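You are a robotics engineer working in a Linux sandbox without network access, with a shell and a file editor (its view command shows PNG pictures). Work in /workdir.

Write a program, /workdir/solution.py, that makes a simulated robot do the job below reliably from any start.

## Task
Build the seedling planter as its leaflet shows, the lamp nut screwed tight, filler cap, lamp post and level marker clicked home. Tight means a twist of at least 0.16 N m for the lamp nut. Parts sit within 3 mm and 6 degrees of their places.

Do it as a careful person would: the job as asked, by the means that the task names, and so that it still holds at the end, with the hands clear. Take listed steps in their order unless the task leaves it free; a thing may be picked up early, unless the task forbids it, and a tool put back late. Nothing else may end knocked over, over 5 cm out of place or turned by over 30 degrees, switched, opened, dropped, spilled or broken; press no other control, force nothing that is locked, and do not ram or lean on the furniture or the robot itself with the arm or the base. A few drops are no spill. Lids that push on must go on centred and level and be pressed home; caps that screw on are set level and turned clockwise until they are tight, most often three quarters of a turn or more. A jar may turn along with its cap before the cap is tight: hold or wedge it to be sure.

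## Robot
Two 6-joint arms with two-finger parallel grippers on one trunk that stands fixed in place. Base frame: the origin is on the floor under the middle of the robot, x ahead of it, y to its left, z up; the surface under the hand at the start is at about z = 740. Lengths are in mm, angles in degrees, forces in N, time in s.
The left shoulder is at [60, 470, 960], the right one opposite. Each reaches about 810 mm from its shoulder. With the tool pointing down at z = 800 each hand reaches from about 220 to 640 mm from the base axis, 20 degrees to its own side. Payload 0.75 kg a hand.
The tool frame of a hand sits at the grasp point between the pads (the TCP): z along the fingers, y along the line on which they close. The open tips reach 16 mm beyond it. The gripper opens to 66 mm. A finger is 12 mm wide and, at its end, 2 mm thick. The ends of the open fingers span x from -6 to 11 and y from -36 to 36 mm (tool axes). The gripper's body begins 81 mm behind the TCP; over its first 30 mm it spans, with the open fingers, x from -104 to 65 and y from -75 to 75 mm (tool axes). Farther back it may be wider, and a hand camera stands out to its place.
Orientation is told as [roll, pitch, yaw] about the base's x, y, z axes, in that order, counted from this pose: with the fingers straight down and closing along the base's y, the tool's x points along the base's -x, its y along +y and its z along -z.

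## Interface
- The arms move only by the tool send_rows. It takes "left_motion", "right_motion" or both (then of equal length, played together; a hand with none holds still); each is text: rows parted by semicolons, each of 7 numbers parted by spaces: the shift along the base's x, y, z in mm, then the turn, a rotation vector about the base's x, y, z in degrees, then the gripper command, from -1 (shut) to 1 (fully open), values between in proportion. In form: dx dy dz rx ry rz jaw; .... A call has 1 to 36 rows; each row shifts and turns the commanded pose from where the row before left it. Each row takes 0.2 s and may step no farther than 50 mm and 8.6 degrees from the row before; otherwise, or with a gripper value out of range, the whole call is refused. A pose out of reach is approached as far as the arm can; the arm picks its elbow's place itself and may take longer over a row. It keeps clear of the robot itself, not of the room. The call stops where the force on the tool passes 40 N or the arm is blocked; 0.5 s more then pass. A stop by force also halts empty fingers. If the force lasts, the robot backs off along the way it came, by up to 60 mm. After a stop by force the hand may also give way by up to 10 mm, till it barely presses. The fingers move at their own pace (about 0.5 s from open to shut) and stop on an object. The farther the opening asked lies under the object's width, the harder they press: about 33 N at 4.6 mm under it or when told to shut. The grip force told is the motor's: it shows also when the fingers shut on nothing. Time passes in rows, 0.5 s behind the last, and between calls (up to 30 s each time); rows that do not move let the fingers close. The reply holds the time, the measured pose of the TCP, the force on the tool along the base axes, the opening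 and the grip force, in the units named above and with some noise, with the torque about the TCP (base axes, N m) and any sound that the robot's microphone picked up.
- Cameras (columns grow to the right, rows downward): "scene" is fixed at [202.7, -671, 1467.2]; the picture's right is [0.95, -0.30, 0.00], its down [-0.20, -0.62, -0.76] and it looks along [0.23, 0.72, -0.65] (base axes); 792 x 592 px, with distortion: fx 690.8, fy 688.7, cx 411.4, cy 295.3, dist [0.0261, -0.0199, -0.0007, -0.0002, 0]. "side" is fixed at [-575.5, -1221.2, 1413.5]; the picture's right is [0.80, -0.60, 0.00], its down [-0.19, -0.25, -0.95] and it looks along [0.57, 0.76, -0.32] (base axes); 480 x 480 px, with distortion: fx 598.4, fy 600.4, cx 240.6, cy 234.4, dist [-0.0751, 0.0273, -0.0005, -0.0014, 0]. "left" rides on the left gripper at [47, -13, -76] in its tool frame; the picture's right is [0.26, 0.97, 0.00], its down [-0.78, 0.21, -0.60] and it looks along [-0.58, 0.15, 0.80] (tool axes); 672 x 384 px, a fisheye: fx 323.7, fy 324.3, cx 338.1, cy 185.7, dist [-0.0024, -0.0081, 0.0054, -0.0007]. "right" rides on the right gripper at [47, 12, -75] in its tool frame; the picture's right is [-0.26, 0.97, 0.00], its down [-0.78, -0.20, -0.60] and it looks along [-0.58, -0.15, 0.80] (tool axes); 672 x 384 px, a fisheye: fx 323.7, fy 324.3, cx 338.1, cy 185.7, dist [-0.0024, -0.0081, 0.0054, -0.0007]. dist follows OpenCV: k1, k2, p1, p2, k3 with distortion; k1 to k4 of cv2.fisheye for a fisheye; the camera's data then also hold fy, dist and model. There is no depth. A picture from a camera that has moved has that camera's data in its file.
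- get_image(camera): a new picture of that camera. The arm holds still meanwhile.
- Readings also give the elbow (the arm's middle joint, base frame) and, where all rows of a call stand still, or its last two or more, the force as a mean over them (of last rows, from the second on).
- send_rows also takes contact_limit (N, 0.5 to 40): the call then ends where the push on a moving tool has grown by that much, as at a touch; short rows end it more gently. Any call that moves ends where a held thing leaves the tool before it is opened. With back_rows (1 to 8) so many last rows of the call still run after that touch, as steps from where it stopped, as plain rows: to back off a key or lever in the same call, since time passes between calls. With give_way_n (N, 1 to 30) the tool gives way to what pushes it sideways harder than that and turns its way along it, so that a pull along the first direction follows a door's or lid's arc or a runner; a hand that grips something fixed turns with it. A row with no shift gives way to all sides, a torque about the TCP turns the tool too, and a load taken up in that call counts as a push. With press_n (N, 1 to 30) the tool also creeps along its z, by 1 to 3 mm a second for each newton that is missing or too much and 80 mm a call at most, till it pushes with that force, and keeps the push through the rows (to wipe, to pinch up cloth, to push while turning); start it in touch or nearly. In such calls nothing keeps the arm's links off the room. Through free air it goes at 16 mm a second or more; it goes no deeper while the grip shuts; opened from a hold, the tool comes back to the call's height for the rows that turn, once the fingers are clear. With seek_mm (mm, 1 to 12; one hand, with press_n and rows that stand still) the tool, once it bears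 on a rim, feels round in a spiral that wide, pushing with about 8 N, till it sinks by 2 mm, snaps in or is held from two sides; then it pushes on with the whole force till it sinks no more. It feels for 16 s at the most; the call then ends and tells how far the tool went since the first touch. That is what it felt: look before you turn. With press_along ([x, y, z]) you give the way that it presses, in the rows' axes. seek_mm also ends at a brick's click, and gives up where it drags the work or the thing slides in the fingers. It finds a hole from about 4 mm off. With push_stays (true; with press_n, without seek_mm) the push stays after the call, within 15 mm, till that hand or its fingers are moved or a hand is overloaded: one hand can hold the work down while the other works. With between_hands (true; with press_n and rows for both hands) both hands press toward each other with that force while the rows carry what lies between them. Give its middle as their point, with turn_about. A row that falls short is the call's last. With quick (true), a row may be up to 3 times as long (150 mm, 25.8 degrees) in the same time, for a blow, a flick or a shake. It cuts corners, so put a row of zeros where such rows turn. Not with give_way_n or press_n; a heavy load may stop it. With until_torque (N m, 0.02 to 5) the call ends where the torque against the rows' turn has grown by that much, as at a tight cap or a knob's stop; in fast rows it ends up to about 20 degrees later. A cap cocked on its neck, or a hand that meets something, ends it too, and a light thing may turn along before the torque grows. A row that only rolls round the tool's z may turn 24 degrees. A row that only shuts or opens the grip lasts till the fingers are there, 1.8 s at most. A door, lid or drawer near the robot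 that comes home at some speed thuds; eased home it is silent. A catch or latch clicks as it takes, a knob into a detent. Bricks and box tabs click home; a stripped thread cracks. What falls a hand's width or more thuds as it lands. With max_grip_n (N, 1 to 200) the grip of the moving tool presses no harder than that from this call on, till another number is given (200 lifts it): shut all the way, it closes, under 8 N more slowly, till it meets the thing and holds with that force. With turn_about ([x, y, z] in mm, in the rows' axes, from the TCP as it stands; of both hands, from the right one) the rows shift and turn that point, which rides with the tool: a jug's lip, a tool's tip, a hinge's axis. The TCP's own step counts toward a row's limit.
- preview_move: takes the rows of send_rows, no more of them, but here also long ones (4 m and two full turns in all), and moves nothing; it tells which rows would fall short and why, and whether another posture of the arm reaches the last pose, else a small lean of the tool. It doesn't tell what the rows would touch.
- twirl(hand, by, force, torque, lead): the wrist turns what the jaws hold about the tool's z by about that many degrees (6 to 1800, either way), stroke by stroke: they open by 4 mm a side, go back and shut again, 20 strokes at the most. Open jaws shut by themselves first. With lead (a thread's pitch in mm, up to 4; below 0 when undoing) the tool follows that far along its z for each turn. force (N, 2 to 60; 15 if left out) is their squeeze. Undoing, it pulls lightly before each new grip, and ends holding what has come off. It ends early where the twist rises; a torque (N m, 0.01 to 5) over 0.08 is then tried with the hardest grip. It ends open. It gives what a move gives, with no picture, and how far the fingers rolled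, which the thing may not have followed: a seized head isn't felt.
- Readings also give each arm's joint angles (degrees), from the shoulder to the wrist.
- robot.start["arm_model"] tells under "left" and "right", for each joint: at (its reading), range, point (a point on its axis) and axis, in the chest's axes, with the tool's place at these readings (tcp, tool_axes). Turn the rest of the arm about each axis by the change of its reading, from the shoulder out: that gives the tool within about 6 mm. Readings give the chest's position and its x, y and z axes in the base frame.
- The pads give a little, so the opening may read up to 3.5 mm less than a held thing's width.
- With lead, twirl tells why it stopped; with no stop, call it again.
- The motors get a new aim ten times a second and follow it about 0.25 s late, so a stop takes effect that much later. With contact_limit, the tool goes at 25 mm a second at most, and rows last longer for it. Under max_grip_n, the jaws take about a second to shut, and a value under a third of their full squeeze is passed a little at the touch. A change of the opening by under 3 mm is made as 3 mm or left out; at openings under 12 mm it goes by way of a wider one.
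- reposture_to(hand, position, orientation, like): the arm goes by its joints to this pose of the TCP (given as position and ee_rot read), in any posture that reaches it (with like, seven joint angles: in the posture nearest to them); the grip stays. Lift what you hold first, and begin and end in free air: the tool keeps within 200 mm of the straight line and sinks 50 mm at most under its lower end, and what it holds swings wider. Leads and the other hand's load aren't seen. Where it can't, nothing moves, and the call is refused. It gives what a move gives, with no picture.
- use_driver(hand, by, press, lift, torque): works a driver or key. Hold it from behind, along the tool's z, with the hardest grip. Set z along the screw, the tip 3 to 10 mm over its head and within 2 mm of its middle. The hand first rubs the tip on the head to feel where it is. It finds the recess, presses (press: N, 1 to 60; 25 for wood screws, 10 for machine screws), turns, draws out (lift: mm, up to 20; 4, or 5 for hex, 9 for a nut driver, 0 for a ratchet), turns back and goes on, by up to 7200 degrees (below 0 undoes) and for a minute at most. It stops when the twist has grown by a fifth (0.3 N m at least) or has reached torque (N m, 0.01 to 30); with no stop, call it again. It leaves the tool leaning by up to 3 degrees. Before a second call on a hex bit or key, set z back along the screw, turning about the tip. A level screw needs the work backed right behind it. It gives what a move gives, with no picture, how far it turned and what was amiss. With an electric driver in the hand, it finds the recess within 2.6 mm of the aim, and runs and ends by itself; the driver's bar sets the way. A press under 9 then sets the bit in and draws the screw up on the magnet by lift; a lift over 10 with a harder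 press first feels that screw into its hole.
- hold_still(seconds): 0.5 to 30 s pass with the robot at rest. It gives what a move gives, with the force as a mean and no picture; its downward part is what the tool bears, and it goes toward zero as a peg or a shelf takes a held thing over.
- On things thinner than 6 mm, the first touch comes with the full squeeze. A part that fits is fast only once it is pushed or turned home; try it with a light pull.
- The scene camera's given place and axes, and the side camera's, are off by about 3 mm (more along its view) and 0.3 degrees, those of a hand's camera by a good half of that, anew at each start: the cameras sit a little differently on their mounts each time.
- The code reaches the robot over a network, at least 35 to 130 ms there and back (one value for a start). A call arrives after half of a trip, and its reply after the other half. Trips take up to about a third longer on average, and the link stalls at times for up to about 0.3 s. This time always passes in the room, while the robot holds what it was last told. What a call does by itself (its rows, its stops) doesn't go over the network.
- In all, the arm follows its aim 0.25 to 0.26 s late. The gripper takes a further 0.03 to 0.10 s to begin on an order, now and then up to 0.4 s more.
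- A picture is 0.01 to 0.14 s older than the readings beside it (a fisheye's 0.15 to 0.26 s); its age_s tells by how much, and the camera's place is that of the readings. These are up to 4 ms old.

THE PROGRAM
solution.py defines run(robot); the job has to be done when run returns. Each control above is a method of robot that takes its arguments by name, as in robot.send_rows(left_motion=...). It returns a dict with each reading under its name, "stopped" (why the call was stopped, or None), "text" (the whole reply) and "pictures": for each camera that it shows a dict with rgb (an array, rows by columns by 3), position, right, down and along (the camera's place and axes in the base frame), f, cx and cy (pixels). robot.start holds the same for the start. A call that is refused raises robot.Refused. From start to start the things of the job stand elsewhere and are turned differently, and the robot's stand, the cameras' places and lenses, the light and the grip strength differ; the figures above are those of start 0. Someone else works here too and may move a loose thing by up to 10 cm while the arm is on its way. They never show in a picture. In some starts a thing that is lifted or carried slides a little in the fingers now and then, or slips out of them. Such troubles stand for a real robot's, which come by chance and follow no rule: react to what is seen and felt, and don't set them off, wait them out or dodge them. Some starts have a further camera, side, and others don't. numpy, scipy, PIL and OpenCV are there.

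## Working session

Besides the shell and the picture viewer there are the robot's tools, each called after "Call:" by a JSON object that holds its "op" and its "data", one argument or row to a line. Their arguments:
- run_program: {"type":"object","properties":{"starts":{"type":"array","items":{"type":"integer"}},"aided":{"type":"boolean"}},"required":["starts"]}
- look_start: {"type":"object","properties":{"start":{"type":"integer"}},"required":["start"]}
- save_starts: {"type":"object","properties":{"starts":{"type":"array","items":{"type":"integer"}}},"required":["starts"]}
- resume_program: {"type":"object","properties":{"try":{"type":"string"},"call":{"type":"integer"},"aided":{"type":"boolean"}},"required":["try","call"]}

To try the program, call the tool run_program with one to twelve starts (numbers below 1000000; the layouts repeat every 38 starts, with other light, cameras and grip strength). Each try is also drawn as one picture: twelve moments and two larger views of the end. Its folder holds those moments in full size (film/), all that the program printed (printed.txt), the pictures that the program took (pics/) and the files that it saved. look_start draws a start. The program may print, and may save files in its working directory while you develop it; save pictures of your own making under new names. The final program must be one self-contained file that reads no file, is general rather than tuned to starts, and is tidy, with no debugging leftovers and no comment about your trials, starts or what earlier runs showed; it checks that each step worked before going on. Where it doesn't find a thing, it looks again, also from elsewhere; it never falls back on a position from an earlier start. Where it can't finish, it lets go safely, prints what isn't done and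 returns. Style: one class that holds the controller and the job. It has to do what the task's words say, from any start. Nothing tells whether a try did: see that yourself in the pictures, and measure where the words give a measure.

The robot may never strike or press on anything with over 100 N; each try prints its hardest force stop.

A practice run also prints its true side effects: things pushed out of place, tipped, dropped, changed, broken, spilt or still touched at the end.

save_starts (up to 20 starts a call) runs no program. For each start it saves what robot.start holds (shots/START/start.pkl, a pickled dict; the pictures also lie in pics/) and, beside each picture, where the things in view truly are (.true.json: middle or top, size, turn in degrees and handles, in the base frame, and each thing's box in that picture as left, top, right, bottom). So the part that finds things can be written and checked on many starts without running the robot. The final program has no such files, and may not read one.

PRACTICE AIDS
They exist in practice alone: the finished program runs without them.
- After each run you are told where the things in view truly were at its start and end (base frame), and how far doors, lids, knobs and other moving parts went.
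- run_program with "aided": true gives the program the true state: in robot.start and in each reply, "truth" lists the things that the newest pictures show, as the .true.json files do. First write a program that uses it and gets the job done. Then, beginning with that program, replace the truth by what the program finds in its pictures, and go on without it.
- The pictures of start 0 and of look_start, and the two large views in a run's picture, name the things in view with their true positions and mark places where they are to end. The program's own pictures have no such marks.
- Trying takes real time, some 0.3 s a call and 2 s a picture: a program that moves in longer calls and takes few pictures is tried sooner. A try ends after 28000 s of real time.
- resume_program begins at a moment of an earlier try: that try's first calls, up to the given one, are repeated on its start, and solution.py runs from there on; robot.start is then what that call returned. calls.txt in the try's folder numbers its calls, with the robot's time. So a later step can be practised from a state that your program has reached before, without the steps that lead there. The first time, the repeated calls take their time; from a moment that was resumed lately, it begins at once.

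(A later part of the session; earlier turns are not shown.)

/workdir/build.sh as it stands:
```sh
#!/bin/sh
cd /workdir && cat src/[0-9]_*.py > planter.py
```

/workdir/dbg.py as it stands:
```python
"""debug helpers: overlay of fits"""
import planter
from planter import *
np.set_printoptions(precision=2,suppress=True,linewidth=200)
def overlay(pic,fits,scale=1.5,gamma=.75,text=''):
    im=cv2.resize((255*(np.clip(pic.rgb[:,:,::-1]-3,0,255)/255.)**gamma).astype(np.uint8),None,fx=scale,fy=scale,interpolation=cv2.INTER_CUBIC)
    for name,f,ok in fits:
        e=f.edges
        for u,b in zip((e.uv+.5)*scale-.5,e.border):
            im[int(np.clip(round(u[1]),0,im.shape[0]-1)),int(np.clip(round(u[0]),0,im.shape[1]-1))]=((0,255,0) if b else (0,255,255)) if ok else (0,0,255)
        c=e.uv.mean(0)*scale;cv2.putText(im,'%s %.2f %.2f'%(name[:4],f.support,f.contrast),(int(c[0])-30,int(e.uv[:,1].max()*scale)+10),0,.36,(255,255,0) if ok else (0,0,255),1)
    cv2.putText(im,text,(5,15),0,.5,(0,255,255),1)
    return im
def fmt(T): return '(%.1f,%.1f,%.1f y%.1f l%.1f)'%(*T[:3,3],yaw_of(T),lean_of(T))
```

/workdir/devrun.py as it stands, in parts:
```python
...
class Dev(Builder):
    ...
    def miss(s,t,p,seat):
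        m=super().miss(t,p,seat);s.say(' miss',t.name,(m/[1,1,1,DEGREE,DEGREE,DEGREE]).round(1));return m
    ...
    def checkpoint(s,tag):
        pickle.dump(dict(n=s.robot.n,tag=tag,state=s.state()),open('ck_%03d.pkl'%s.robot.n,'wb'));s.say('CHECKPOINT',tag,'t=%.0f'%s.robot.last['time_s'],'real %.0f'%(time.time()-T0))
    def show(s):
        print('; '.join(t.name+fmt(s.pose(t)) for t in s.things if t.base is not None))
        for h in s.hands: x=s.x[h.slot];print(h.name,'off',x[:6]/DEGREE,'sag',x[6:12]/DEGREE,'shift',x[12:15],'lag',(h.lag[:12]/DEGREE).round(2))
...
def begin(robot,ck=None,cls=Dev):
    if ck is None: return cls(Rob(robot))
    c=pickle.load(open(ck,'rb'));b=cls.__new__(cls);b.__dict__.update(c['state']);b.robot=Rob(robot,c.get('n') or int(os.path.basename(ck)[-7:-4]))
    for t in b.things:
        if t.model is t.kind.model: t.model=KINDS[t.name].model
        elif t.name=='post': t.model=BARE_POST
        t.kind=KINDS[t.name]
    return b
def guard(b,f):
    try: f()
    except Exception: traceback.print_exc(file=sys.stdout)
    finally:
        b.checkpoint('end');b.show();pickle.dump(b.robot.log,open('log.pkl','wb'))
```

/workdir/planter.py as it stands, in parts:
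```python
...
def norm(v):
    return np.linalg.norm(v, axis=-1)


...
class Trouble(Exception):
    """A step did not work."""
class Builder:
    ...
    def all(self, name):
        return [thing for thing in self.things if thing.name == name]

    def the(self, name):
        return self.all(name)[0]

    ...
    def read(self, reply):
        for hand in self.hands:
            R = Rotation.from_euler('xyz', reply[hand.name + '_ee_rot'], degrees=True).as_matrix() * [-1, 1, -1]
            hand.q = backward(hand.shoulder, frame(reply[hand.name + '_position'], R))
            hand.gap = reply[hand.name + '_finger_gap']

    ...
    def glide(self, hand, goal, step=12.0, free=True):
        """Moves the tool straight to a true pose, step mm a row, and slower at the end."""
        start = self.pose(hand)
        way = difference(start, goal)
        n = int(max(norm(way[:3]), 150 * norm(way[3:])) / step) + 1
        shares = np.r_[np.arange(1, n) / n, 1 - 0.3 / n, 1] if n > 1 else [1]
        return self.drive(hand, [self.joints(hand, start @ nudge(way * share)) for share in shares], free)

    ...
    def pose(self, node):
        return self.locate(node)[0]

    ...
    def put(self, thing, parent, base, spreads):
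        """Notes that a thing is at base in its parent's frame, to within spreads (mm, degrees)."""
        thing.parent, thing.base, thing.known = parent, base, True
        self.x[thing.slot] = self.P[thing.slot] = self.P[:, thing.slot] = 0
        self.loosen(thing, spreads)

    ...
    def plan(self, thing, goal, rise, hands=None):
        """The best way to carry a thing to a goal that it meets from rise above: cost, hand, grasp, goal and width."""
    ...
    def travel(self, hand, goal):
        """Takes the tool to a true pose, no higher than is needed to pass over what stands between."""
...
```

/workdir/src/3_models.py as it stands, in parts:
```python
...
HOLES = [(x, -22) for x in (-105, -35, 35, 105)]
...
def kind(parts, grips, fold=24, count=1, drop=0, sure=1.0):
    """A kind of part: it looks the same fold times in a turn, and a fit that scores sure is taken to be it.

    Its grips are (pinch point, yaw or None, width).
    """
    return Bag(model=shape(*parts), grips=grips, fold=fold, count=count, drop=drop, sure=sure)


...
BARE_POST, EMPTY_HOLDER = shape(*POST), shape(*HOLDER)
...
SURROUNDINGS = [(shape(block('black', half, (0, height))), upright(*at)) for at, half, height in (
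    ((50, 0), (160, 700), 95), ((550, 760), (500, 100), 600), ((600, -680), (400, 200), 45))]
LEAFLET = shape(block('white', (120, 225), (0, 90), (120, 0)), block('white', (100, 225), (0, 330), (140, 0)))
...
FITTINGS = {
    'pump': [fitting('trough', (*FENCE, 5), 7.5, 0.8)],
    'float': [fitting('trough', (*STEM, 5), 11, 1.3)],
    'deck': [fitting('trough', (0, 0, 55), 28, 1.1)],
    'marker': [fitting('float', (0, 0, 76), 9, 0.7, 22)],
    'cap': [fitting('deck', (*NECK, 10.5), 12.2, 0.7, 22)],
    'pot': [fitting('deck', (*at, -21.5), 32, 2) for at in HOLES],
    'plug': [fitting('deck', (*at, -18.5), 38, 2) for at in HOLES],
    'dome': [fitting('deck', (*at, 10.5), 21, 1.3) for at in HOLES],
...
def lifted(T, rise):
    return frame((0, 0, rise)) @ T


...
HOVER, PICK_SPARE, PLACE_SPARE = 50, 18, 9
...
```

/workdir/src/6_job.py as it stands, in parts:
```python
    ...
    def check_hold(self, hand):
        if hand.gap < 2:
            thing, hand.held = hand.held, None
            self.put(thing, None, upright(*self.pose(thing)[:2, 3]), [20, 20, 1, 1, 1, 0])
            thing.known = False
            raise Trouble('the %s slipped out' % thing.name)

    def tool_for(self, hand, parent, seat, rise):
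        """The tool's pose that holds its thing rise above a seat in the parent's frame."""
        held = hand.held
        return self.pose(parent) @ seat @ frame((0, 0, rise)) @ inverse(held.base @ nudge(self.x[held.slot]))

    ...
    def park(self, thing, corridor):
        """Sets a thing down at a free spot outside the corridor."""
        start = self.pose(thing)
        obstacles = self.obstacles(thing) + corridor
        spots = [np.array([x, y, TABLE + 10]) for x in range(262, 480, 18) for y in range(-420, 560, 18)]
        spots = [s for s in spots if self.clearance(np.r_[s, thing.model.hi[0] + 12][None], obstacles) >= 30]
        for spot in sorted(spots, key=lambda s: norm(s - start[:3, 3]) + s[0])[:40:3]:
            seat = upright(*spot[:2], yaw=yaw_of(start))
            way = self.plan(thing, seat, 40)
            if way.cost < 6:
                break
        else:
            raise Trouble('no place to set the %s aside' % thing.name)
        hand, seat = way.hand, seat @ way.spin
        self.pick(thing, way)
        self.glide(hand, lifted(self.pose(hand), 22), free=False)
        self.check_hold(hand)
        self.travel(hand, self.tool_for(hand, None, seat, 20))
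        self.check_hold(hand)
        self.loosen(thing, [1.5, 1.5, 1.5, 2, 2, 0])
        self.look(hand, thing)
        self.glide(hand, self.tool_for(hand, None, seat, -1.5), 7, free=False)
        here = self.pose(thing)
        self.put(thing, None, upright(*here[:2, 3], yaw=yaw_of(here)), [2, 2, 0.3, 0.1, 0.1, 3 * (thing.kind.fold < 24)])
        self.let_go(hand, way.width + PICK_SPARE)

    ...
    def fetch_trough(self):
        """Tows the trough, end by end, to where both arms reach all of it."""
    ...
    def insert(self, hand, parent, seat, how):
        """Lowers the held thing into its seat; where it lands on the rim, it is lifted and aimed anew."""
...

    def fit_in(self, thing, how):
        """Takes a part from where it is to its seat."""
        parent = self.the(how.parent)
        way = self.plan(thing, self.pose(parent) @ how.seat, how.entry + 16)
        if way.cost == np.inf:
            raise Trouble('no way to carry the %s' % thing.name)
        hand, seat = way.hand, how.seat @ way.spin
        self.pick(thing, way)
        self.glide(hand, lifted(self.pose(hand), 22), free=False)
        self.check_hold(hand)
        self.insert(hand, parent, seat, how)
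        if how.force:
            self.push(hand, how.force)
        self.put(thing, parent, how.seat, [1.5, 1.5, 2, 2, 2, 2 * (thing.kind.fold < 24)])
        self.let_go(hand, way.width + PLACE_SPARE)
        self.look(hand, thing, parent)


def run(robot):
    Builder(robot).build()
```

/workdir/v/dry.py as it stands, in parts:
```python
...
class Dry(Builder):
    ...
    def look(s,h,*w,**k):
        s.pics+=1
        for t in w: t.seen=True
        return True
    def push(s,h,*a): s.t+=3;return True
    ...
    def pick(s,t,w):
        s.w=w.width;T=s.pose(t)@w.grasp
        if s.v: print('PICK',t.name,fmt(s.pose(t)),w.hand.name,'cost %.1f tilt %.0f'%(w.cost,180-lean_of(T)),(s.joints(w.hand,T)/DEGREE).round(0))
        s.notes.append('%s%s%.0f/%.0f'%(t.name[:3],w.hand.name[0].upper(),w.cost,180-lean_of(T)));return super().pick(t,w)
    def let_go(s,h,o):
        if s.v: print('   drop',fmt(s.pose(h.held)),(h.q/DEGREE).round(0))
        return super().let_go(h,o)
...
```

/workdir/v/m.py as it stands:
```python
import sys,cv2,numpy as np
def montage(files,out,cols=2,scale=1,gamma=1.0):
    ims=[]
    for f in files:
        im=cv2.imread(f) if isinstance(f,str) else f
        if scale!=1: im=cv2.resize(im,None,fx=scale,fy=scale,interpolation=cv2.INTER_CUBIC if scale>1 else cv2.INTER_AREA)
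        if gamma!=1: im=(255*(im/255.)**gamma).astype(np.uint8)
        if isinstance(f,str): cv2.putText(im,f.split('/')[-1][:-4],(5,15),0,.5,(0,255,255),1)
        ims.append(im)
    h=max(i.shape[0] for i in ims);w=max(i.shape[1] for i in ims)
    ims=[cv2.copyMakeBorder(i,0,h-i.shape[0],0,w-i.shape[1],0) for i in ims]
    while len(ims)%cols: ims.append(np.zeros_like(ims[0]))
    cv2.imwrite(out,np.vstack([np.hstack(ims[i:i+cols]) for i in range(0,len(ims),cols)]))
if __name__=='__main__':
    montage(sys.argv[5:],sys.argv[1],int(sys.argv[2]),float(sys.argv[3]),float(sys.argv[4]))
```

View /workdir/v/a.png

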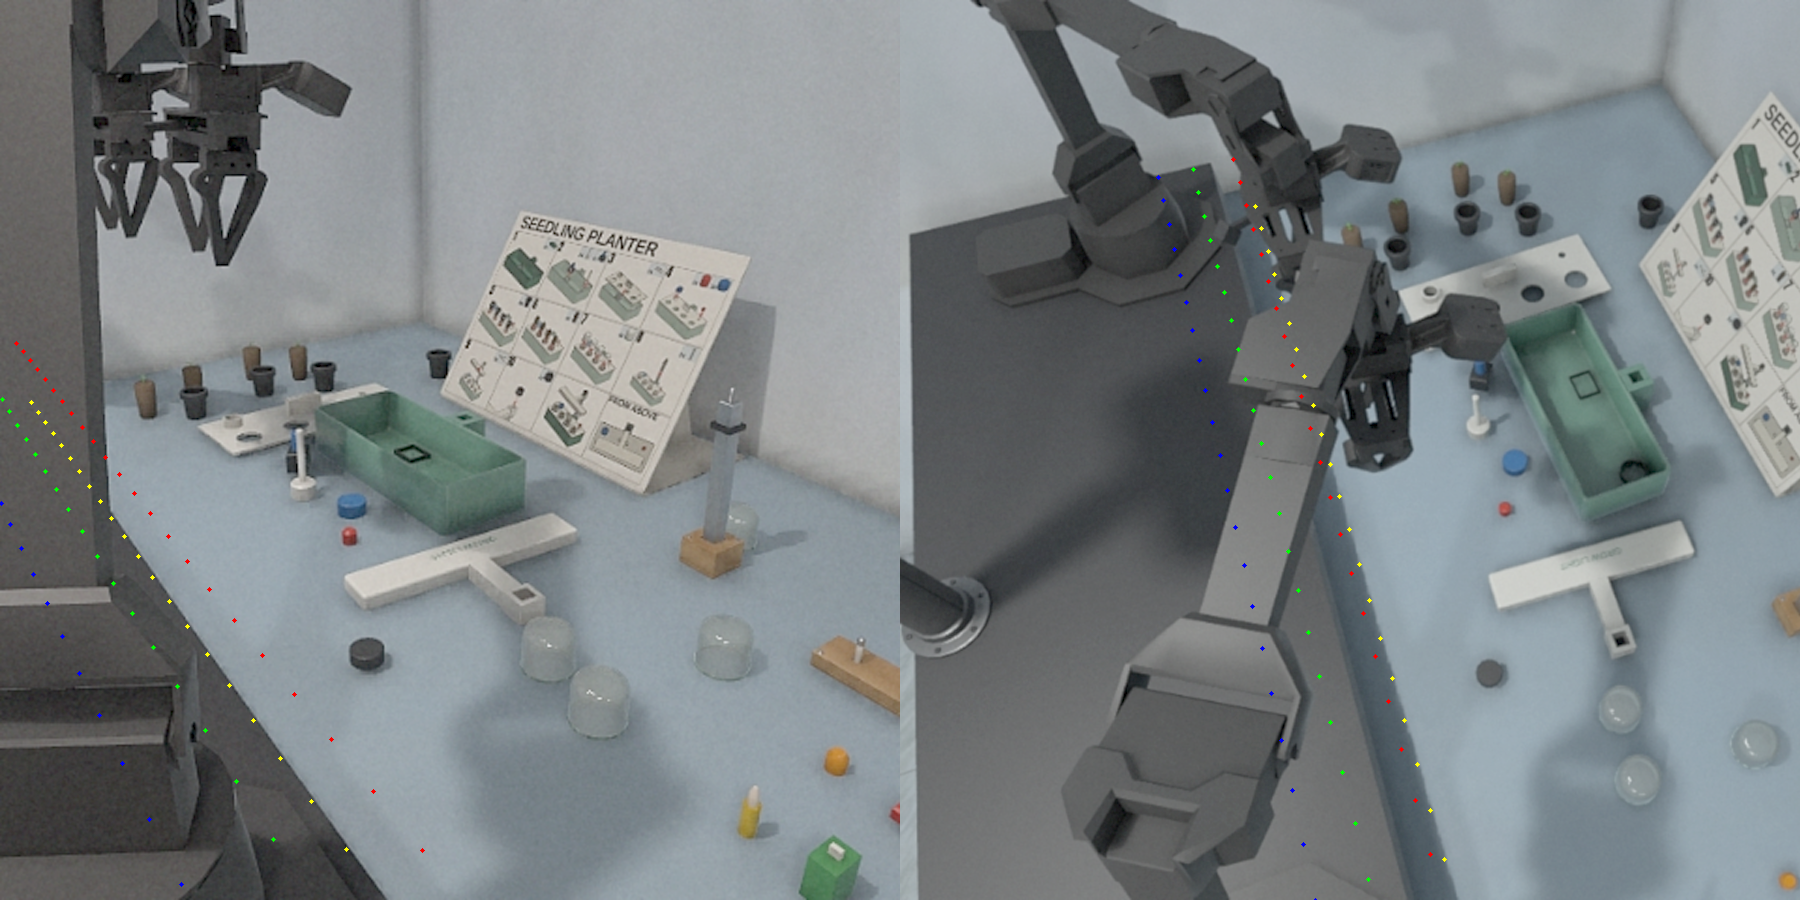

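```bash
cd /workdir && python - <<'E'
s=open('src/3_models.py').read()
s=s.replace("((50, 0), (160, 700), 95)","((23, 0), (160, 700), 95)")
s=s.replace("for at in HOLES],\n    'plug'","for at in HOLES[::-1]],\n    'plug'").replace("for at in HOLES],\n    'dome'","for at in HOLES[::-1]],\n    'dome'").replace("for at in HOLES],\n    'post'","for at in HOLES[::-1]],\n    'post'")
open('src/3_models.py','w').write(s)
s=open('src/6_job.py').read()
a=s.index("    def fit_in(self, thing, how):");b=s.index("def run(robot):")
s=s[:a]+'''    def take(self, thing, way):
        """Grips a thing and lifts it clear."""
        rise = 45 if thing.parent or thing.name == 'post' else 22
        start = self.pose(thing)
        self.pick(thing, way)
        if thing.name == 'post' and thing.model is not BARE_POST:
            thing.model = BARE_POST
            self.fixtures.append((EMPTY_HOLDER, start))
        self.glide(way.hand, lifted(self.pose(way.hand), rise), free=False)
        self.check_hold(way.hand)

    def choose(self, name, how):
        """The loose part of that name that is best taken to a seat next, and the way to do it."""
        goal, options = self.pose(self.the(how.parent)) @ how.seat, []
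        loose = [t for t in self.all(name) if not t.done]
        for thing in sorted(loose, key=lambda t: min(norm(h.shoulder - self.pose(t)[:3, 3]) for h in self.hands)):
            options.append((thing, self.plan(thing, goal, how.entry + 16)))
            if options[-1][1].cost < 5:
                break
        return min(options, key=lambda option: option[1].cost)

    def fit_in(self, name, how):
        """Takes a part from where it is to its seat."""
        parent = self.the(how.parent)
        thing, way = self.choose(name, how)
        if way.cost == np.inf:
            raise Trouble('no way to carry the %s' % name)
        hand, seat = way.hand, how.seat @ way.spin
        self.take(thing, way)
        self.insert(hand, parent, seat, how)
        if how.force:
            self.push(hand, how.force)
        self.put(thing, parent, how.seat, [1.5, 1.5, 2, 2, 2, 2 * (thing.kind.fold < 24)])
        self.let_go(hand, way.width + PLACE_SPARE)
        self.look(hand, thing, parent)
        thing.done = True

    def job(self):
        self.fetch_trough()
        for name, fittings in FITTINGS.items():
            for how in fittings:
                self.fit_in(name, how)


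'''+s[b:]
s=s.replace('''        self.pick(thing, way)
        self.glide(hand, lifted(self.pose(hand), 22), free=False)
        self.check_hold(hand)
        self.travel(hand, self.tool_for(hand, None, seat, 20))''','''        self.take(thing, way)
        self.travel(hand, self.tool_for(hand, None, seat, 20))''')
open('src/6_job.py','w').write(s)
E
./build.sh; export OMP_NUM_THREADS=1 OPENBLAS_NUM_THREADS=1; time python v/dry.py -v 1
```

```text
PICK float (413.0,79.0,740.0 y0.0 l0.0) left cost 0.0 tilt 0 [-48.  45. -22.  -0.  65.  12.]
   drop (262.0,156.0,740.0 y0.0 l0.0) [-57.  19.  23.  -0.  45.   3.]
PICK cap (406.7,11.9,740.0 y0.0 l0.0) right cost 0.2 tilt 10 [ 52.  59. -38.   7.  59. -41.]
   drop (262.0,-114.0,740.0 y15.0 l0.0) [ 57.  30.  22.  14.  30. -59.]
PICK marker (446.4,-120.1,740.0 y-0.0 l0.0) right cost 0.0 tilt 0 [ 42.  49. -19.   0.  57.  -3.]
   drop (334.0,-132.0,740.0 y-0.0 l0.0) [51. 36.  8. -0. 43.  6.]
PICK trough (556.1,38.8,740.0 y-99.0 l0.0) right cost 0.2 tilt 10 [  42.   55.  -38.   -8.   64. -127.]
   drop (388.9,61.3,740.0 y-163.3 l0.0) [ 72.  55. -38.  -6.  79. -34.]
PICK trough (388.9,61.3,740.0 y-163.3 l0.0) left cost 0.2 tilt 10 [-40.  43. -14.  10.  54. -62.]
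   drop (392.4,19.3,740.0 y-179.6 l0.0) [-44.  55. -39.   8.  64. -47.]
PICK pump (397.0,163.0,740.0 y-114.0 l0.0) left cost 0.3 tilt 10 [-45.  30.  13.   9.  37. 137.]
   drop (437.6,-8.6,745.0 y-179.6 l0.0) [ -50.   57.  -41.   -5.   62. -154.]
PICK float (262.0,156.0,740.0 y0.0 l0.0) left cost 0.0 tilt 0 [-57.  19.  24.   0.  45. -57.]
   drop (287.6,-11.4,745.0 y-179.6 l0.0) [-64.  45. -24.   0.  67. -65.]
PICK deck (548.0,278.0,740.0 y5.0 l0.0) left cost 0.4 tilt 0 [-19.  47. -17.   0.  57. -24.]
   drop (392.4,19.3,795.0 y-179.6 l0.0) [-55.  55. -44.   0.  76. 125.]
PICK marker (334.0,-132.0,740.0 y-0.0 l0.0) right cost 0.0 tilt 0 [51. 36.  9. -0. 43. 51.]
   drop (287.6,-11.4,821.0 y-179.6 l0.0) [ 63.  40. -17.   0.  65.  63.]
PICK cap (262.0,-114.0,740.0 y15.0 l0.0) right cost 0.7 tilt 20 [51. 37.  9. 23. 52. 51.]
   drop (497.6,-10.0,805.5 y-179.6 l0.0) [ 43.  55. -40.  12.  57. 143.]
PICK pot (342.0,301.0,740.0 y0.0 l0.0) left cost 0.0 tilt 0 [-30.  18.  35.   0.  35. -75.]
   drop (287.2,40.6,773.5 y-179.6 l0.0) [ -62.   35.   -6.   -0.   59. -107.]
PICK pot (489.0,405.0,740.0 y0.0 l0.0) left cost 0.0 tilt 0 [ -8.  32.   9.   0.  47. -68.]
   drop (357.2,41.1,773.5 y-179.6 l0.0) [ -55.   42.  -19.    0.   65. -115.]
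PICK pot (596.0,399.0,740.0 y0.0 l0.0) left cost 0.0 tilt 0 [ -7.  50. -26.   0.  64. -52.]
   drop (427.2,41.5,773.5 y-179.6 l0.0) [-49.  52. -38.  -0.  73. -94.]
PICK pot (777.0,364.0,740.0 y0.0 l0.0) left cost 4.0 tilt 45 [-11.  65. -43.  18.  22. 156.]
   drop (497.2,42.0,773.5 y-179.6 l0.0) [-31.  55. -30. -50.  60. -82.]
PICK plug (372.0,385.0,740.0 y0.0 l0.0) left cost 0.0 tilt 0 [-15.  17.  35.   0.  35. -15.]
   drop (287.2,40.6,776.5 y-179.6 l0.0) [-62.  35.  -8.   0.  60. -62.]
PICK plug (528.0,489.0,740.0 y0.0 l0.0) left cost 0.0 tilt 0 [ 2. 37. -2. -0. 53.  2.]
   drop (357.2,41.1,776.5 y-179.6 l0.0) [-55.  42. -21.   0.  67. -55.]
PICK plug (607.0,509.0,740.0 y0.0 l0.0) left cost 0.0 tilt 0 [  5.  51. -29.   0.  66. -85.]
   drop (427.2,41.5,776.5 y-179.6 l0.0) [ -49.   51.  -37.   -0.   74. -139.]
PICK plug (694.0,472.0,740.0 y0.0 l0.0) left cost 0.5 tilt 20 [   4.   57.  -39.  -13.   53. -140.]
   drop (497.2,42.0,776.5 y-179.6 l0.0) [-48.  48. -29.  13.  53. 140.]
PICK dome (338.0,-269.0,740.0 y0.0 l0.0) right cost 0.0 tilt 0 [36. 22. 31. -0. 34.  6.]
   drop (287.2,40.6,805.5 y-179.6 l0.0) [ 66.  51. -38.  -0.  75.  35.]
PICK dome (416.0,-371.0,740.0 y0.0 l0.0) right cost 0.2 tilt 10 [ 11.  24.  30.  17.  31. -78.]
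   drop (357.2,41.1,805.5 y-179.6 l0.0) [ 61.  50. -36.  -3.  64.  16.]
PICK dome (567.0,-377.0,740.0 y0.0 l0.0) right cost 0.6 tilt 20 [  5.  38.   4.  23.  32. 123.]
   drop (427.2,41.5,805.5 y-179.6 l0.0) [  57.   52.  -36.  -11.   55. -149.]
PICK dome (752.0,-351.0,740.0 y0.0 l0.0) right cost 6.7 tilt 52 [  4.  62. -30.  67.  20.  97.]
   drop (497.2,42.0,805.5 y-179.6 l0.0) [ 38.  57. -32.  60.  44.  92.]
PICK post (686.0,-296.0,740.0 y0.0 l0.0) right cost 1.3 tilt 30 [  19.   44.  -34.  -12.   50. -156.]
   drop (392.9,-58.9,755.0 y-179.6 l0.0) [  61.   26.   -6.  -31.   55. -105.]
PICK head (533.9,-290.0,740.0 y179.4 l0.0) right cost 0.2 tilt 10 [ 23.  48. -16.  11.  52. 108.]
   drop (392.9,-58.9,910.0 y-179.6 l0.0) [ 53.  43. -40.   6.  77. 141.]
PICK nut (398.6,-145.4,740.0 y-0.0 l0.0) right cost 0.0 tilt 0 [ 44.  40.  -0.   0.  48. -91.]
   drop (392.9,-58.9,932.3 y-179.6 l0.0) [ 51.  37. -36.  -0.  86. -84.]
1 t=658 pics=90 cpu=19 floL0/0 capR0/10 marR0/0 troR0/10 troL0/10 pumL0/10 floL0/0 decL0/0 marR0/0 capR1/20 potL0/0 potL0/0 potL0/0 potL4/45 pluL0/0 pluL0/0 pluL0/0 pluL1/20 domR0/0 domR0/10 domR1/20 domR7/52 posR1/30 heaR0/10 nutR0/0
real	0m19.183s
user	0m19.106s
sys	0m0.044s
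```

```bash
cd /workdir && export OMP_NUM_THREADS=1 OPENBLAS_NUM_THREADS=1; (nice -n 19 python v/dry.py > v/dry.txt 2>&1 &) ; cat > solution.py <<'E'
import sys;sys.path.insert(0,'/workdir')
from devrun import *
def run(robot):
    b=begin(robot,'/workdir/runs/009_start1/ck_033.pkl');b.verbose=2
    b.fixtures[:3]=SURROUNDINGS
    def f():
        b.fetch_trough();b.show();b.checkpoint('trough')
        for n in ('pump','float','deck'):
            t=b.the(n);how=FITTINGS[n][0];b.fit_in(n,how);b.miss(t,t.parent,how.seat);b.checkpoint(n)
    guard(b,f)
E
```

```text
(no output)
```

Call:
{"op": "resume_program", "data": {
  "try": "009_start1",
  "call": 33,
  "aided": true
}}

```text
start 1: the program ran to its end; ended at 220 s after 88 calls; force stops 0; side effects: pl pump is still touched; pl pump does not stay where it was left; picture: runs/011_start1/film.png
truly, at the start (base frame, mm): planter trough middle [574.0, 36.0, 771.0], turned -99.0 degrees; water pump middle [397.0, 163.0, 765.0], turned -114.0 degrees; level float middle [413.0, 79.0, 782.0], turned -77.0 degrees; planter deck middle [548.0, 278.0, 757.0], turned 5.0 degrees; net pot middle [342.0, 301.0, 760.0], turned -106.0 degrees; seedling plug middle [372.0, 385.0, 770.0], turned -111.0 degrees; grow dome middle [338.0, -269.0, 760.0], turned -130.0 degrees; net pot middle [489.0, 405.0, 760.0], turned -110.0 degrees; seedling plug middle [528.0, 489.0, 770.0], turned -38.0 degrees; grow dome middle [416.0, -371.0, 760.0], turned -126.0 degrees; net pot middle [596.0, 399.0, 760.0], turned -66.0 degrees; seedling plug middle [607.0, 509.0, 770.0], turned -2.0 degrees; grow dome middle [567.0, -377.0, 760.0], turned -73.0 degrees; net pot middle [777.0, 364.0, 760.0], turned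 -95.0 degrees; seedling plug middle [694.0, 472.0, 770.0], turned 53.0 degrees; grow dome middle [752.0, -351.0, 760.0], turned -87.0 degrees
truly, at the end (base frame, mm): planter trough middle [397.0, 4.0, 771.0], turned 179.0 degrees; water pump middle [441.0, -7.0, 795.0], turned 179.0 degrees; level float middle [269.0, 157.0, 782.0], turned -76.0 degrees; planter deck middle [548.0, 278.0, 757.0], turned 5.0 degrees; net pot middle [342.0, 301.0, 760.0], turned -106.0 degrees; seedling plug middle [372.0, 385.0, 770.0], turned -111.0 degrees; grow dome middle [338.0, -269.0, 760.0], turned -130.0 degrees; net pot middle [489.0, 405.0, 760.0], turned -110.0 degrees; seedling plug middle [528.0, 489.0, 770.0], turned -38.0 degrees; grow dome middle [416.0, -371.0, 760.0], turned -126.0 degrees; net pot middle [596.0, 399.0, 760.0], turned -66.0 degrees; seedling plug middle [607.0, 509.0, 770.0], turned -2.0 degrees; grow dome middle [567.0, -377.0, 760.0], turned -73.0 degrees; net pot middle [777.0, 364.0, 760.0], turned -95.0 degrees; seedling plug middle [694.0, 472.0, 770.0], turned 53.0 degrees; grow dome middle [752.0, -351.0, 760.0], turned -87.0 degrees
.07  0.09 -0.22 -0.25 -0.01] tcp [-0.2  0.  -0.8] 
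#117  grip 0 gap 12.6 F 32.7
#118    drive l 3 mv [ 0.  -3.1 -0.5 -0.9  3.5  1.1] err [ 0.18  0.07  0.29 -0.33 -0.27  0.49] tcp [-0.6  1.4 -1.7] C F[-2.4, 0.9, -9.6] gap 12.6
#119    drive l 19 mv [ -0.5  35.3 -68.5 -14.8  31.4  75.7] err [-0.03 -0.08 -0.13 -0.09  0.51  0.  ] tcp [-1.1  0.4  1.2] 
#120  look l !pump[0.43/0.17/53] d=[ 0.8 -0.8 -0.1  0.1 -0.1 -0. ] trough[0.62/0.70/64] d=[-0.1 -0.4 -0.   0.  -0.   0. ] LOST dome
#121  look l !pump[0.39/0.27/74] d=[ 0.  -0.  -0.1  0.  -0.  -0. ] trough[0.72/0.63/67] d=[ 0.  0.  0. -0. -0.  0.]
Traceback (most recent call last):
  File "/workdir/devrun.py", line 74, in guard
    try: f()
         ~^^
  File "solution.py", line 9, in f
    t=b.the(n);how=FITTINGS[n][0];b.fit_in(n,how);b.miss(t,t.parent,how.seat);b.checkpoint(n)
                                  ~~~~~~~~^^^^^^^
  File "/workdir/planter.py", line 1341, in fit_in
    self.insert(hand, parent, seat, how)
    ~~~~~~~~~~~^^^^^^^^^^^^^^^^^^^^^^^^^
  File "/workdir/planter.py", line 1292, in insert
    self.aim_held(hand, parent)
    ~~~~~~~~~~~~~^^^^^^^^^^^^^^
  File "/workdir/planter.py", line 1286, in aim_held
    raise Trouble('the %s or the %s is not seen' % (hand.held.name, parent.name))
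planter.Trouble: the pump or the trough is not seen
#121 CHECKPOINT end t=220 real 239
trough(391.4,20.4,740.0 y178.7 l0.1); deck(541.7,276.9,739.7 y4.7 l0.0); head(527.3,-290.6,740.2 y179.6 l0.1); post(679.8,-298.8,739.9 y-0.7 l0.2); pump(435.2,-9.5,769.6 y-1.4 l0.3); pot(335.7,299.9,739.8 y-0.0 l0.1); pot(590.3,397.5,739.7 y-0.0 l0.0); pot(483.0,404.4,740.0 y-0.0 l0.0); pot(771.5,362.4,739.7 y0.0 l0.0); plug(366.7,385.7,740.2 y-0.0 l0.0); plug(602.5,508.9,740.3 y-0.0 l0.0); plug(688.7,471.1,740.1 y-0.0 l0.0); plug(521.7,487.6,740.0 y-0.0 l0.0); dome(408.2,-374.7,739.9 y-0.0 l0.0); dome(744.8,-353.9,739.8 y0.0 l0.0); dome(559.1,-380.5,740.0 y-0.0 l0.0); dome(332.3,-274.1,740.2 y0.0 l0.0); float(262.3,155.6,740.2 y-0.0 l0.0); cap(261.9,-114.3,740.1 y-0.1 l0.0); nut(391.7,-146.3,739.9 y-0.0 l0.0); marker(316.1,-169.1,740.0 y0.3 l0.0)
left off [ 0.08 -0.14  0.4   0.06  2.56  0.66] sag [ 0.    0.02 -0.06  0.02 -0.02  0.  ] shift [ 3.83 -1.72  0.29] lag [-0.08 -0.16 -0.05 -0.53 -0.28 -0.3   0.1   1.1   0.32  0.08  0.17  0.12]
right off [ 0.02  0.36 -0.07 -0.81  1.92 -1.9 ] sag [ 0.   -0.   -0.06  0.08 -0.16  0.  ] shift [-2.44 -0.56  2.08] lag [-0.08 -0.15 -0.07 -0.59 -0.25 -0.3   0.12  1.02  0.32  0.08  0.18  0.17]
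```

```bash
cd /workdir && cut -c1-200 runs/011_start1/printed.txt | sed -n '44,92p'; cat v/dry.txt;  python v/m.py v/a.png 2 0.9 1 $(ls runs/011_start1/ov/*.jpg | tail -6)
```

```text
#73  look r trough[0.92/0.58/142] d=[ 0.3 -0.   0.  -0.   0.   0. ]
#74    drive r 4 mv [-0.5  2.5  1.   0.  -3.6 -0.1] err [ 0.01 -0.11  0.29  0.12  0.01 -0.  ] tcp [-1.2 -0.4 -0.5] 
#75    drive r 4 mv [-0.3  2.2 -0.6 -0.2 -1.8  0. ] err [ 0.05  0.13 -0.43  0.1   0.23 -0.06] tcp [0.3 1.2 0.9] 
#76    drive r 1 mv [-0.1  0.2  0.4 -0.1 -0.5  0.1] err [ 0.   -0.11  0.07  0.07 -0.19 -0.06] tcp [0.2 0.6 0.8] 
#77  grip 0 gap 5.8 F 32.8
#78    drive r 17 mv [30.2 -1.7  3.   2.  13.1 93. ] err [-1.21  0.08  0.17 -1.42 -0.1  -1.31] tcp [14.9 -6.3 -1.1] C F[0.3, -20.0, -0.2] gap 6.5
#79    drive r 1 mv [ 2.4 -0.2 -0.3  2.8  0.2  2.6] err [-1.33  0.16  0.17 -1.7  -0.21 -1.3 ] tcp [17.1 -6.5 -1.9] C F[7.8, -4.6, -5.1] gap 6.1
#80  grip 30 gap 29.9 F 0.0
#81    drive r 5 mv [ 0.4 -1.4 -6.   0.1  7.4 -0.3] err [-0.    0.09  0.48 -0.12 -0.18  0.25] tcp [-0.1 -1.8 -3.2] C F[0.2, -3.5, -7.5] gap 29.9
#82    drive r 14 mv [ -2.8  -6.2   1.5  -9.5  -8.9 -74.5] err [ 0.03  0.02  0.75 -0.32 -0.48  0.29] tcp [ 0.2 -1.5 -4. ] 
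#83  look r trough[0.89/0.67/221] d=[ 6.1 -4.1 -0.2 -0.1  0.   0.4]
#83 PICK pump (390.4,162.6,740.0 y66.2 l0.0) left cost 0.0 tilt 0 [-44.  34.   5.   0.  49.  25.]
#84    drive r 17 mv [-58.5 -67.5  74.   14.6  -2.  -61.1] err [ 0.51 -0.54 -0.01 -0.38 -0.37  0.56] tcp [0.8 1.1 2.4] 
#85    drive l 13 mv [-32.   52.3 -33.6   0.1 -18.2  36.9] err [-0.08  0.15  0.04  0.08 -0.15  0.02] tcp [-0.3 -0.3 -1.4] 
#86  look l pump[0.87/0.53/98] d=[-0.1 -0.2  0.   0.   0.  -0.1]
#87    drive l 4 mv [ 0.2  2.8  1.  -0.3 -3.9  0.6] err [-0.03  0.02 -0.07  0.06  0.15 -0.23] tcp [-0.1 -0.   0.1] 
#88    drive l 4 mv [ 0.   2.1  0.5 -0.1 -2.8  0.2] err [-0.03 -0.12  0.04  0.12  0.05 -0.27] tcp [0.  0.1 0.8] 
#89    drive l 1 mv [ 0.   0.5  0.  -0.1 -0.5  0.3] err [-0.01  0.02  0.03  0.06  0.05 -0.21] tcp [-0.3  0.3 -0.3] 
#90  grip 0 gap 12.6 F 33.3
#91    drive l 3 mv [ 0.  -2.5 -0.5  0.   3.  -0. ] err [ 0.03  0.35 -0.17  0.05  0.13  0.01] tcp [ 0.1  0.5 -2.1] C F[-1.2, 1.4, -8.4] gap 12.6
#92    drive l 5 mv [-4.4 -7.1 13.   0.1 -6.1 -4.6] err [ 0.01  0.13 -0.27  0.14  0.38  0.06] tcp [0.5 0.1 0.1] 
#93  look l pump[0.98/0.57/52] d=[-1.1  0.4  0.4 -0.4  1.5  0.3]
#94    drive l 5 mv [-0.6  3.3 -0.3  1.5 -2.3 -1.4] err [ 0.05 -0.26 -0.13 -0.32  0.03  0.17] tcp [ 0.8 -1.4  2.3] C F[-7.6, 10.5, 9.2] gap 12.6
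#95  grip 32 gap 31.7 F 0.1
#96    drive l 5 mv [-0.1 -5.4 -1.5 -0.1  7.   0.1] err [-0.    0.14 -0.2  -0.24  0.1   0.05] tcp [-0.1 -0.9 -0.2] C F[0.1, 0.8, -9.2] gap 31.7
#96 PICK trough (384.4,63.6,740.1 y-162.5 l0.1) left cost 0.2 tilt 10 [-41.  41. -10.  10.  52. -65.]
#97    drive l 15 mv [  6.7  12.3 -25.4   8.9   7.2 -83.5] err [-0.1  -0.07  0.23  0.14 -0.26 -0.19] tcp [-0.5 -0.3 -0.4] 
#98  look l trough[1.00/0.88/37] d=[-0.  -0.1  0.  -0.  -0.  -0. ]
#99    drive l 4 mv [ 0.6  3.1  0.   0.1 -2.9  0.1] err [ 0.01  0.03 -0.13  0.06 -0.17  0.04] tcp [ 1.1 -0.7  0.5] 
#100    drive l 4 mv [ 0.3  2.1  0.2  0.2 -2.  -0.2] err [-0.04 -0.01  0.31 -0.04  0.09 -0.13] tcp [-1.9  1.  -1.5] 
#101    drive l 1 mv [ 0.1  0.4 -0.3  0.1 -0.4  0.1] err [-0.04  0.07 -0.3   0.22  0.24 -0.09] tcp [ 0.9 -0.3  0.9] 
#102    drive l 1 mv [ 0.  -0.1  0.3 -0.2 -0.2  0.1] err [-0.01  0.01 -0.26  0.12  0.1  -0.09] tcp [ 1.2 -0.6  1.3] 
#103    drive l 1 mv [ 0.  -0.   0.3 -0.1 -0.1  0.1] err [ 0.02 -0.06 -0.04  0.06 -0.17  0.04] tcp [ 1.  -0.4  0.9] 
#104    drive l 1 mv [-0.   0.1  0.  -0.1  0.2 -0. ] err [ 0.01 -0.01  0.04 -0.09  0.08 -0.3 ] tcp [-0.4  0.3 -0.1] 
#105  grip 0 gap 5.8 F 33.0
#106    drive l 7 mv [ -3.1  13.6 -26.6  -2.8  10.7  17.5] err [ 1.66 -0.24  0.45  0.79  0.11  0.69] tcp [11.7 16.2  0.3] C F[-16.9, 26.2, 2.8] gap 5.8
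#107    drive l 1 mv [-3.3  0.5 -0.9 -1.6 -0.2 -1.4] err [ 1.43 -0.04  0.04  1.07  0.12  0.99] tcp [12.3 13.7  0.5] C F[-10.6, 20.6, 3.3] gap 5.8
#108  grip 30 gap 30.2 F 1.6
#109    drive l 5 mv [-0.5 -4.8  0.6 -0.1  4.3  0. ] err [ 0.01  0.13  0.1  -0.12 -0.37 -0.06] tcp [ 0.2 -0.6 -1.7] C F[9.4, -9.7, -5.6] gap 29.9
#110    drive l 8 mv [-12.1 -14.8  12.4  -6.5   9.7 -10.6] err [ 0.01  0.07  0.27  0.1  -0.27  0.18] tcp [ 0.2  0.5 -2. ] 
#111  look l trough[0.88/0.65/191] d=[ 0.1 -0.6 -0.1  0.  -0.  -0.5]
trough(391.5,20.3,739.9 y178.6 l0.1); deck(541.9,276.7,739.7 y4.8 l0.0); head(527.3,-290.6,740.2 y179.6 l0.0); post(679.8,-298.8,739.9 y-0.7 l0.2); pump(334.8,172.7,740.0 y66.1 l0.0); pot(335.7,299.9,
left off [ 0.05 -0.05  0.23  0.04  2.65  0.64] sag [ 0.    0.01 -0.05 -0.03 -0.01  0.  ] shift [ 3.89 -1.32  0.33] lag [-0.08 -0.16 -0.05 -0.58 -0.28 -0.3   0.12  1.16  0.3   0.09  0.17  0.13]
right off [ 0.02  0.35 -0.08 -0.81  1.93 -1.9 ] sag [ 0.   -0.   -0.06  0.08 -0.16  0.  ] shift [-2.4  -0.56  2.02] lag [-0.08 -0.15 -0.07 -0.59 -0.25 -0.3   0.12  1.02  0.32  0.08  0.18  0.17]
#111 CHECKPOINT trough t=204 real 211
#111 PICK pump (334.8,172.7,740.0 y66.1 l0.0) left cost 0.3 tilt 10 [-51.  24.  24.  12.  32. -51.]
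#112    drive l 8 mv [  6.3 -18.9  48.6   9.9 -36.7   8. ] err [ 0.23 -0.03 -0.06  0.03 -0.09  0.1 ] tcp [1.7 0.5 0.5] 
#113  look l pump[1.00/0.78/97] d=[ 0.2 -0.3  0.  -0.  -0.   0. ]
#114    drive l 4 mv [ 0.3  4.3  0.   0.9 -4.2 -0.7] err [-0.1   0.25  0.17  0.04 -0.02 -0.03] tcp [-1.6  0.9 -2.5] 
0 t=61 pics=6 cpu=6 floL0/0 capL0/0 marL0/10 
   FAIL Trouble('no way to tow the trough')
1 t=658 pics=90 cpu=20 floL0/0 capR0/10 marR0/0 troR0/10 troL0/10 pumL0/10 floL0/0 decL0/0 marR0/0 capR1/20 potL0/0 potL0/0 potL0/0 potL4/45 pluL0/0 pluL0/0 pluL0/0 pluL1/20 domR0/0 domR0/10 domR1/20 domR7/52 posR1/30 heaR0/10 nutR0/0
2 t=653 pics=92 cpu=20 pumR0/0 floL0/0 capR0/10 marR0/0 troR0/10 troL0/10 pumR0/10 floL0/0 decL0/0 marR0/0 capR1/20 potL0/0 potL0/0 potL0/0 potL0/10 pluL0/0 pluL0/0 pluL0/0 pluL1/30 domR0/0 domR0/10 domR1/20 domR2/30 posR1/30 heaR0/10 nutR0/0
3 t=347 pics=44 cpu=12 pumL0/0 floL0/0 capR0/10 marR0/0 troR0/10 troL0/10 pumL0/10 floL0/0 decL0/10 marR0/0 capR1/20 potL0/0 potL0/0 potL0/0 
   FAIL Trouble('no way to carry the pot')
4 t=668 pics=92 cpu=22 pumL0/0 floL0/0 capL0/0 marR0/0 troR1/20 troL0/10 pumL0/10 floL0/0 decL0/0 marR0/0 capL1/20 potL0/0 potL0/0 potL0/0 potL0/10 pluL0/0 pluL0/0 pluL0/0 pluL2/38 domR0/0 domR0/10 domR1/20 domR2/30 posR1/30 heaR0/10 nutR0/0
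5 t=649 pics=92 cpu=22 pumL0/0 floL0/0 capR0/10 marR0/0 troR0/10 troL0/10 pumL0/10 floL0/0 decL0/0 marR0/0 capR1/20 potL0/0 potL0/0 potL0/0 potL1/20 pluL0/0 pluL0/0 pluL0/0 pluL1/30 domR0/0 domR0/10 domR1/20 domR2/30 posR1/30 heaR0/10 nutR0/0
6 t=554 pics=76 cpu=18 pumL0/0 floL0/0 capR0/10 marR0/0 troR1/10 troL0/10 pumL0/10 floL0/0 decL0/0 marR0/0 capR1/20 potL0/0 potL0/0 potL0/0 potL0/10 pluL0/0 pluL0/0 pluL1/20 pluL2/30 domR0/0 domR0/10 domR0/20 
   FAIL Trouble('no way to carry the dome')
7 t=647 pics=92 cpu=21 pumL0/0 floL0/0 capR0/10 marR0/0 troR0/10 troL0/10 pumL0/10 floL0/0 decL0/10 marR0/0 capR1/20 potL0/0 potL0/0 potL0/0 potL1/20 pluL0/0 pluL0/0 pluL0/0 pluL3/38 domR0/0 domR0/10 domR1/20 domR3/38 posR1/30 heaR0/10 nutR0/0
8 t=645 pics=92 cpu=21 pumL0/0 floL0/0 capR0/10 marR0/0 troR0/10 troL0/10 pumL0/10 floL0/0 decL0/0 marR0/0 capR1/20 potL0/0 potL0/0 potL0/0 potL0/10 pluL0/0 pluL0/0 pluL0/0 pluL4/45 domR0/0 domR0/10 domR1/20 domR3/38 posR1/30 heaR0/10 nutR0/0
9 t=641 pics=84 cpu=21 pumL0/0 floR0/10 capL0/0 marR0/0 troR1/10 troL0/10 pumL0/10 floR0/0 decL0/0 marR0/0 capL1/20 potL0/0 potL0/0 potL0/0 potL1/30 pluL0/0 pluL0/0 pluL0/0 pluL5/52 domR0/0 domR0/10 domR0/20 domR4/45 posR1/30 
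   FAIL Trouble('no way to carry the head')
10 t=643 pics=90 cpu=21 floL0/0 capL0/0 marL0/10 troR1/20 troL0/10 pumL0/10 floL0/0 decL0/0 marR0/0 capL1/20 potL0/0 potL0/0 potL0/0 potL4/38 pluL0/0 pluL0/0 pluL0/0 pluL2/38 domR0/0 domR0/10 domR1/20 domR2/30 posR1/30 heaR0/10 nutR0/0
11 t=531 pics=76 cpu=17 pumL0/0 floL0/0 capR0/10 marL0/0 troR1/20 troL0/10 pumL0/10 floL0/0 decL0/0 marL0/0 capR1/20 potL0/0 potL0/0 potL0/0 potL0/10 pluL0/0 pluL0/0 pluL0/0 pluL0/10 domR0/0 domR0/10 domR1/20 
   FAIL Trouble('no way to carry the dome')
12 t=672 pics=92 cpu=23 pumL0/0 floL0/0 capL1/20 marR0/0 troR0/10 troL0/10 pumL0/10 floL0/0 decL0/10 marR0/0 capR1/20 potL0/0 potL0/0 potL0/0 potL4/45 pluL0/0 pluL0/0 pluL0/0 pluL2/38 domR0/0 domR0/10 domR1/20 domR3/38 posR1/30 heaR0/10 nutR0/0
13 t=669 pics=92 cpu=22 pumL0/0 floL0/0 capR0/10 marR0/0 troR0/10 troL0/10 pumL0/10 floL0/0 decL0/0 marR0/0 capR1/20 potL0/0 potL0/0 potL0/0 potL6/52 pluL0/0 pluL0/0 pluL0/0 pluL0/10 domR0/0 domR0/10 domR0/20 domR2/30 posR1/30 heaR0/10 nutR0/0
14 t=330 pics=44 cpu=12 pumL0/0 floL0/0 capL1/20 marR0/0 troR0/10 troL0/10 pumL0/10 floL0/0 decL0/0 marR0/0 capR1/20 potL0/0 potL0/0 potL0/0 
   FAIL Trouble('no way to carry the pot')
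15 t=537 pics=76 cpu=17 pumL0/0 floL0/0 capL0/10 marR0/0 troR1/10 troL0/10 pumL0/10 floL0/0 decL0/0 marR0/0 capL1/20 potL0/0 potL0/0 potL0/10 potL1/20 pluL0/0 pluL0/0 pluL0/0 pluL3/38 domR0/0 domR0/10 domR0/20 
   FAIL Trouble('no way to carry the dome')
16 t=594 pics=82 cpu=17 floL0/0 capR0/0 marR0/0 troR1/20 troL0/10 pumL0/10 floL0/0 decL0/0 marR0/0 capR1/20 potL0/0 potL0/0 potL0/0 potL2/30 pluL0/0 pluL0/0 pluL0/0 pluL1/20 domR0/0 domR0/10 domR1/20 domR2/30 posR1/30 
   FAIL Trouble('no way to carry the head')
17 t=421 pics=60 cpu=14 pumL0/0 floL0/0 capL1/20 marR0/0 troR0/10 troL0/10 pumL0/10 floL0/0 decL0/10 marR0/0 capR1/20 potL0/0 potL0/0 potL0/0 potL1/20 pluL0/0 pluL0/0 pluL0/0 
   FAIL Trouble('no way to carry the plug')
18 t=534 pics=76 cpu=17 pumL0/0 floL0/0 capL1/20 marR0/0 troR1/10 troL0/10 pumL0/10 floL0/0 decL0/0 marR0/0 capR1/20 potL0/0 potL0/0 potL0/0 potL1/20 pluL0/0 pluL0/0 pluL0/0 pluL1/30 domR0/0 domR0/10 domR0/20 
   FAIL Trouble('no way to carry the dome')
19 t=647 pics=92 cpu=20 pumL0/0 floL0/0 capR0/10 marR0/0 troR0/10 troL0/10 pumL0/10 floL0/0 decL0/0 marR0/0 capR1/20 potL0/0 potL0/0 potL0/0 potL1/20 pluL0/0 pluL0/0 pluL0/0 pluL2/38 domR0/0 domR0/10 domR1/20 domR2/38 posR1/30 heaR0/10 nutR0/0
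20 t=550 pics=76 cpu=17 pumL0/0 floR0/10 capR0/10 marL0/0 troR0/10 troL0/10 pumL0/10 floR0/0 decL0/0 marL0/0 capR1/20 potL0/0 potL0/0 potL0/0 potL1/20 pluL0/0 pluL0/0 pluL0/0 pluL1/20 domR0/0 domR0/10 domR1/20 
   FAIL Trouble('no way to carry the dome')
21 t=659 pics=92 cpu=22 pumL0/0 floL0/0 capR0/0 marR0/0 troR0/10 troL0/10 pumL0/10 floL0/0 decL0/10 marR0/0 capR1/20 potL0/0 potL0/0 potL0/0 potL1/30 pluL0/0 pluL0/0 pluL0/0 pluL1/20 domR0/0 domR0/10 domR1/20 domR2/30 posR1/30 heaR0/10 nutR0/0
22 t=653 pics=92 cpu=21 pumL0/0 floL0/0 capR0/0 marR0/0 troR1/10 troL0/10 pumL0/10 floL0/0 decL0/0 marR0/0 capR1/20 potL0/0 potL0/0 potL0/0 potL4/45 pluL0/0 pluL0/0 pluL0/0 pluL1/20 domR0/0 domR0/10 domR1/20 domR3/38 posR1/30 heaR0/10 nutR0/0
23 t=509 pics=74 cpu=14 floL0/0 capL1/20 marR0/0 troR1/20 troL0/10 pumL0/10 floL0/0 decL2/0 marR0/0 capR1/20 potL0/0 potL0/0 potL0/0 potL1/20 pluL0/0 pluL0/0 pluL0/0 pluL6/52 domR0/0 domR0/10 domR0/20 
   FAIL Trouble('no way to carry the dome')
24 t=426 pics=60 cpu=14 pumL0/0 floL0/0 capL1/20 marR0/10 troR1/20 troL0/10 pumL0/10 floL0/0 decL1/0 marR0/0 capR1/20 potL0/0 potL0/0 potL0/0 potL1/10 pluL0/0 pluL0/0 pluL0/0 
   FAIL Trouble('no way to carry the plug')
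25 t=631 pics=90 cpu=18 pumL0/0 floL0/0 capR0/10 troR0/10 troL0/10 pumL0/10 floL0/0 decL0/0 marR0/0 capR1/20 potL0/0 potL0/0 potL0/0 potL0/10 pluL0/0 pluL0/0 pluL0/0 pluL0/10 domR0/0 domR0/10 domR1/20 domR2/30 posR1/30 heaR0/10 nutR0/0
26 t=539 pics=76 cpu=16 pumL0/0 floL0/0 capR0/10 marR0/0 troR0/10 troL0/10 pumL0/10 floL0/0 decL0/0 marR0/0 capR1/20 potL0/0 potL0/0 potL0/0 potL1/30 pluL0/0 pluL0/0 pluL0/0 pluL1/20 domR0/0 domR0/10 domR1/20 
   FAIL Trouble('no way to carry the dome')
27 t=548 pics=76 cpu=18 pumL0/0 floL0/0 capR0/10 marL0/0 troR1/10 troL0/10 pumL0/10 floL0/0 decL0/10 marL0/0 capR1/20 potL0/0 potL0/0 potL0/0 potL4/45 pluL0/0 pluL0/0 pluL0/0 pluL3/38 domR0/0 domR0/10 domR1/20 
   FAIL Trouble('no way to carry the dome')
28 t=557 pics=76 cpu=17 pumL0/0 floL0/0 capL0/10 marR0/0 troR0/10 troL0/10 pumL0/10 floL0/0 decL0/10 marR0/0 capL1/20 potL0/0 potL0/0 potL0/0 potL4/45 pluL0/0 pluL0/0 pluL0/0 pluL1/30 domR0/0 domR0/10 domR0/20 
   FAIL Trouble('no way to carry the dome')
29 t=529 pics=76 cpu=18 pumL0/0 floL0/0 capR0/10 marR0/0 troR1/20 troL0/10 pumL0/10 floL0/0 decL0/0 marR0/0 capR1/20 potL0/0 potL0/0 potL0/0 potL2/38 pluL0/0 pluL0/0 pluL0/0 pluL0/10 domR0/0 domR0/10 domR0/20 
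   FAIL Trouble('no way to carry the dome')
30 t=323 pics=44 cpu=12 pumL0/0 floL0/0 capL1/20 marR0/0 troR0/10 troL0/10 pumL0/10 floL0/0 decL0/0 marR0/0 capR1/20 potL0/0 potL0/0 potL0/0 
   FAIL Trouble('no way to carry the pot')
31 t=427 pics=60 cpu=15 pumL0/0 floL0/0 capR0/10 marR0/0 troR0/10 troL0/10 pumL0/10 floL0/0 decL0/0 marR0/0 capR1/20 potL0/0 potL0/0 potL0/0 potL4/45 pluL0/0 pluL0/0 pluL0/0 
   FAIL Trouble('no way to carry the plug')
32 t=658 pics=92 cpu=22 pumL0/0 floL0/0 capR0/10 marR0/0 troR0/10 troL0/10 pumL0/10 floL0/0 decL0/0 marR0/0 capR1/20 potL0/0 potL0/0 potL0/0 potL2/30 pluL0/0 pluL0/0 pluL0/0 pluL2/30 domR0/0 domR0/10 domR1/20 domR2/30 posR1/30 heaR0/10 nutR0/0
```

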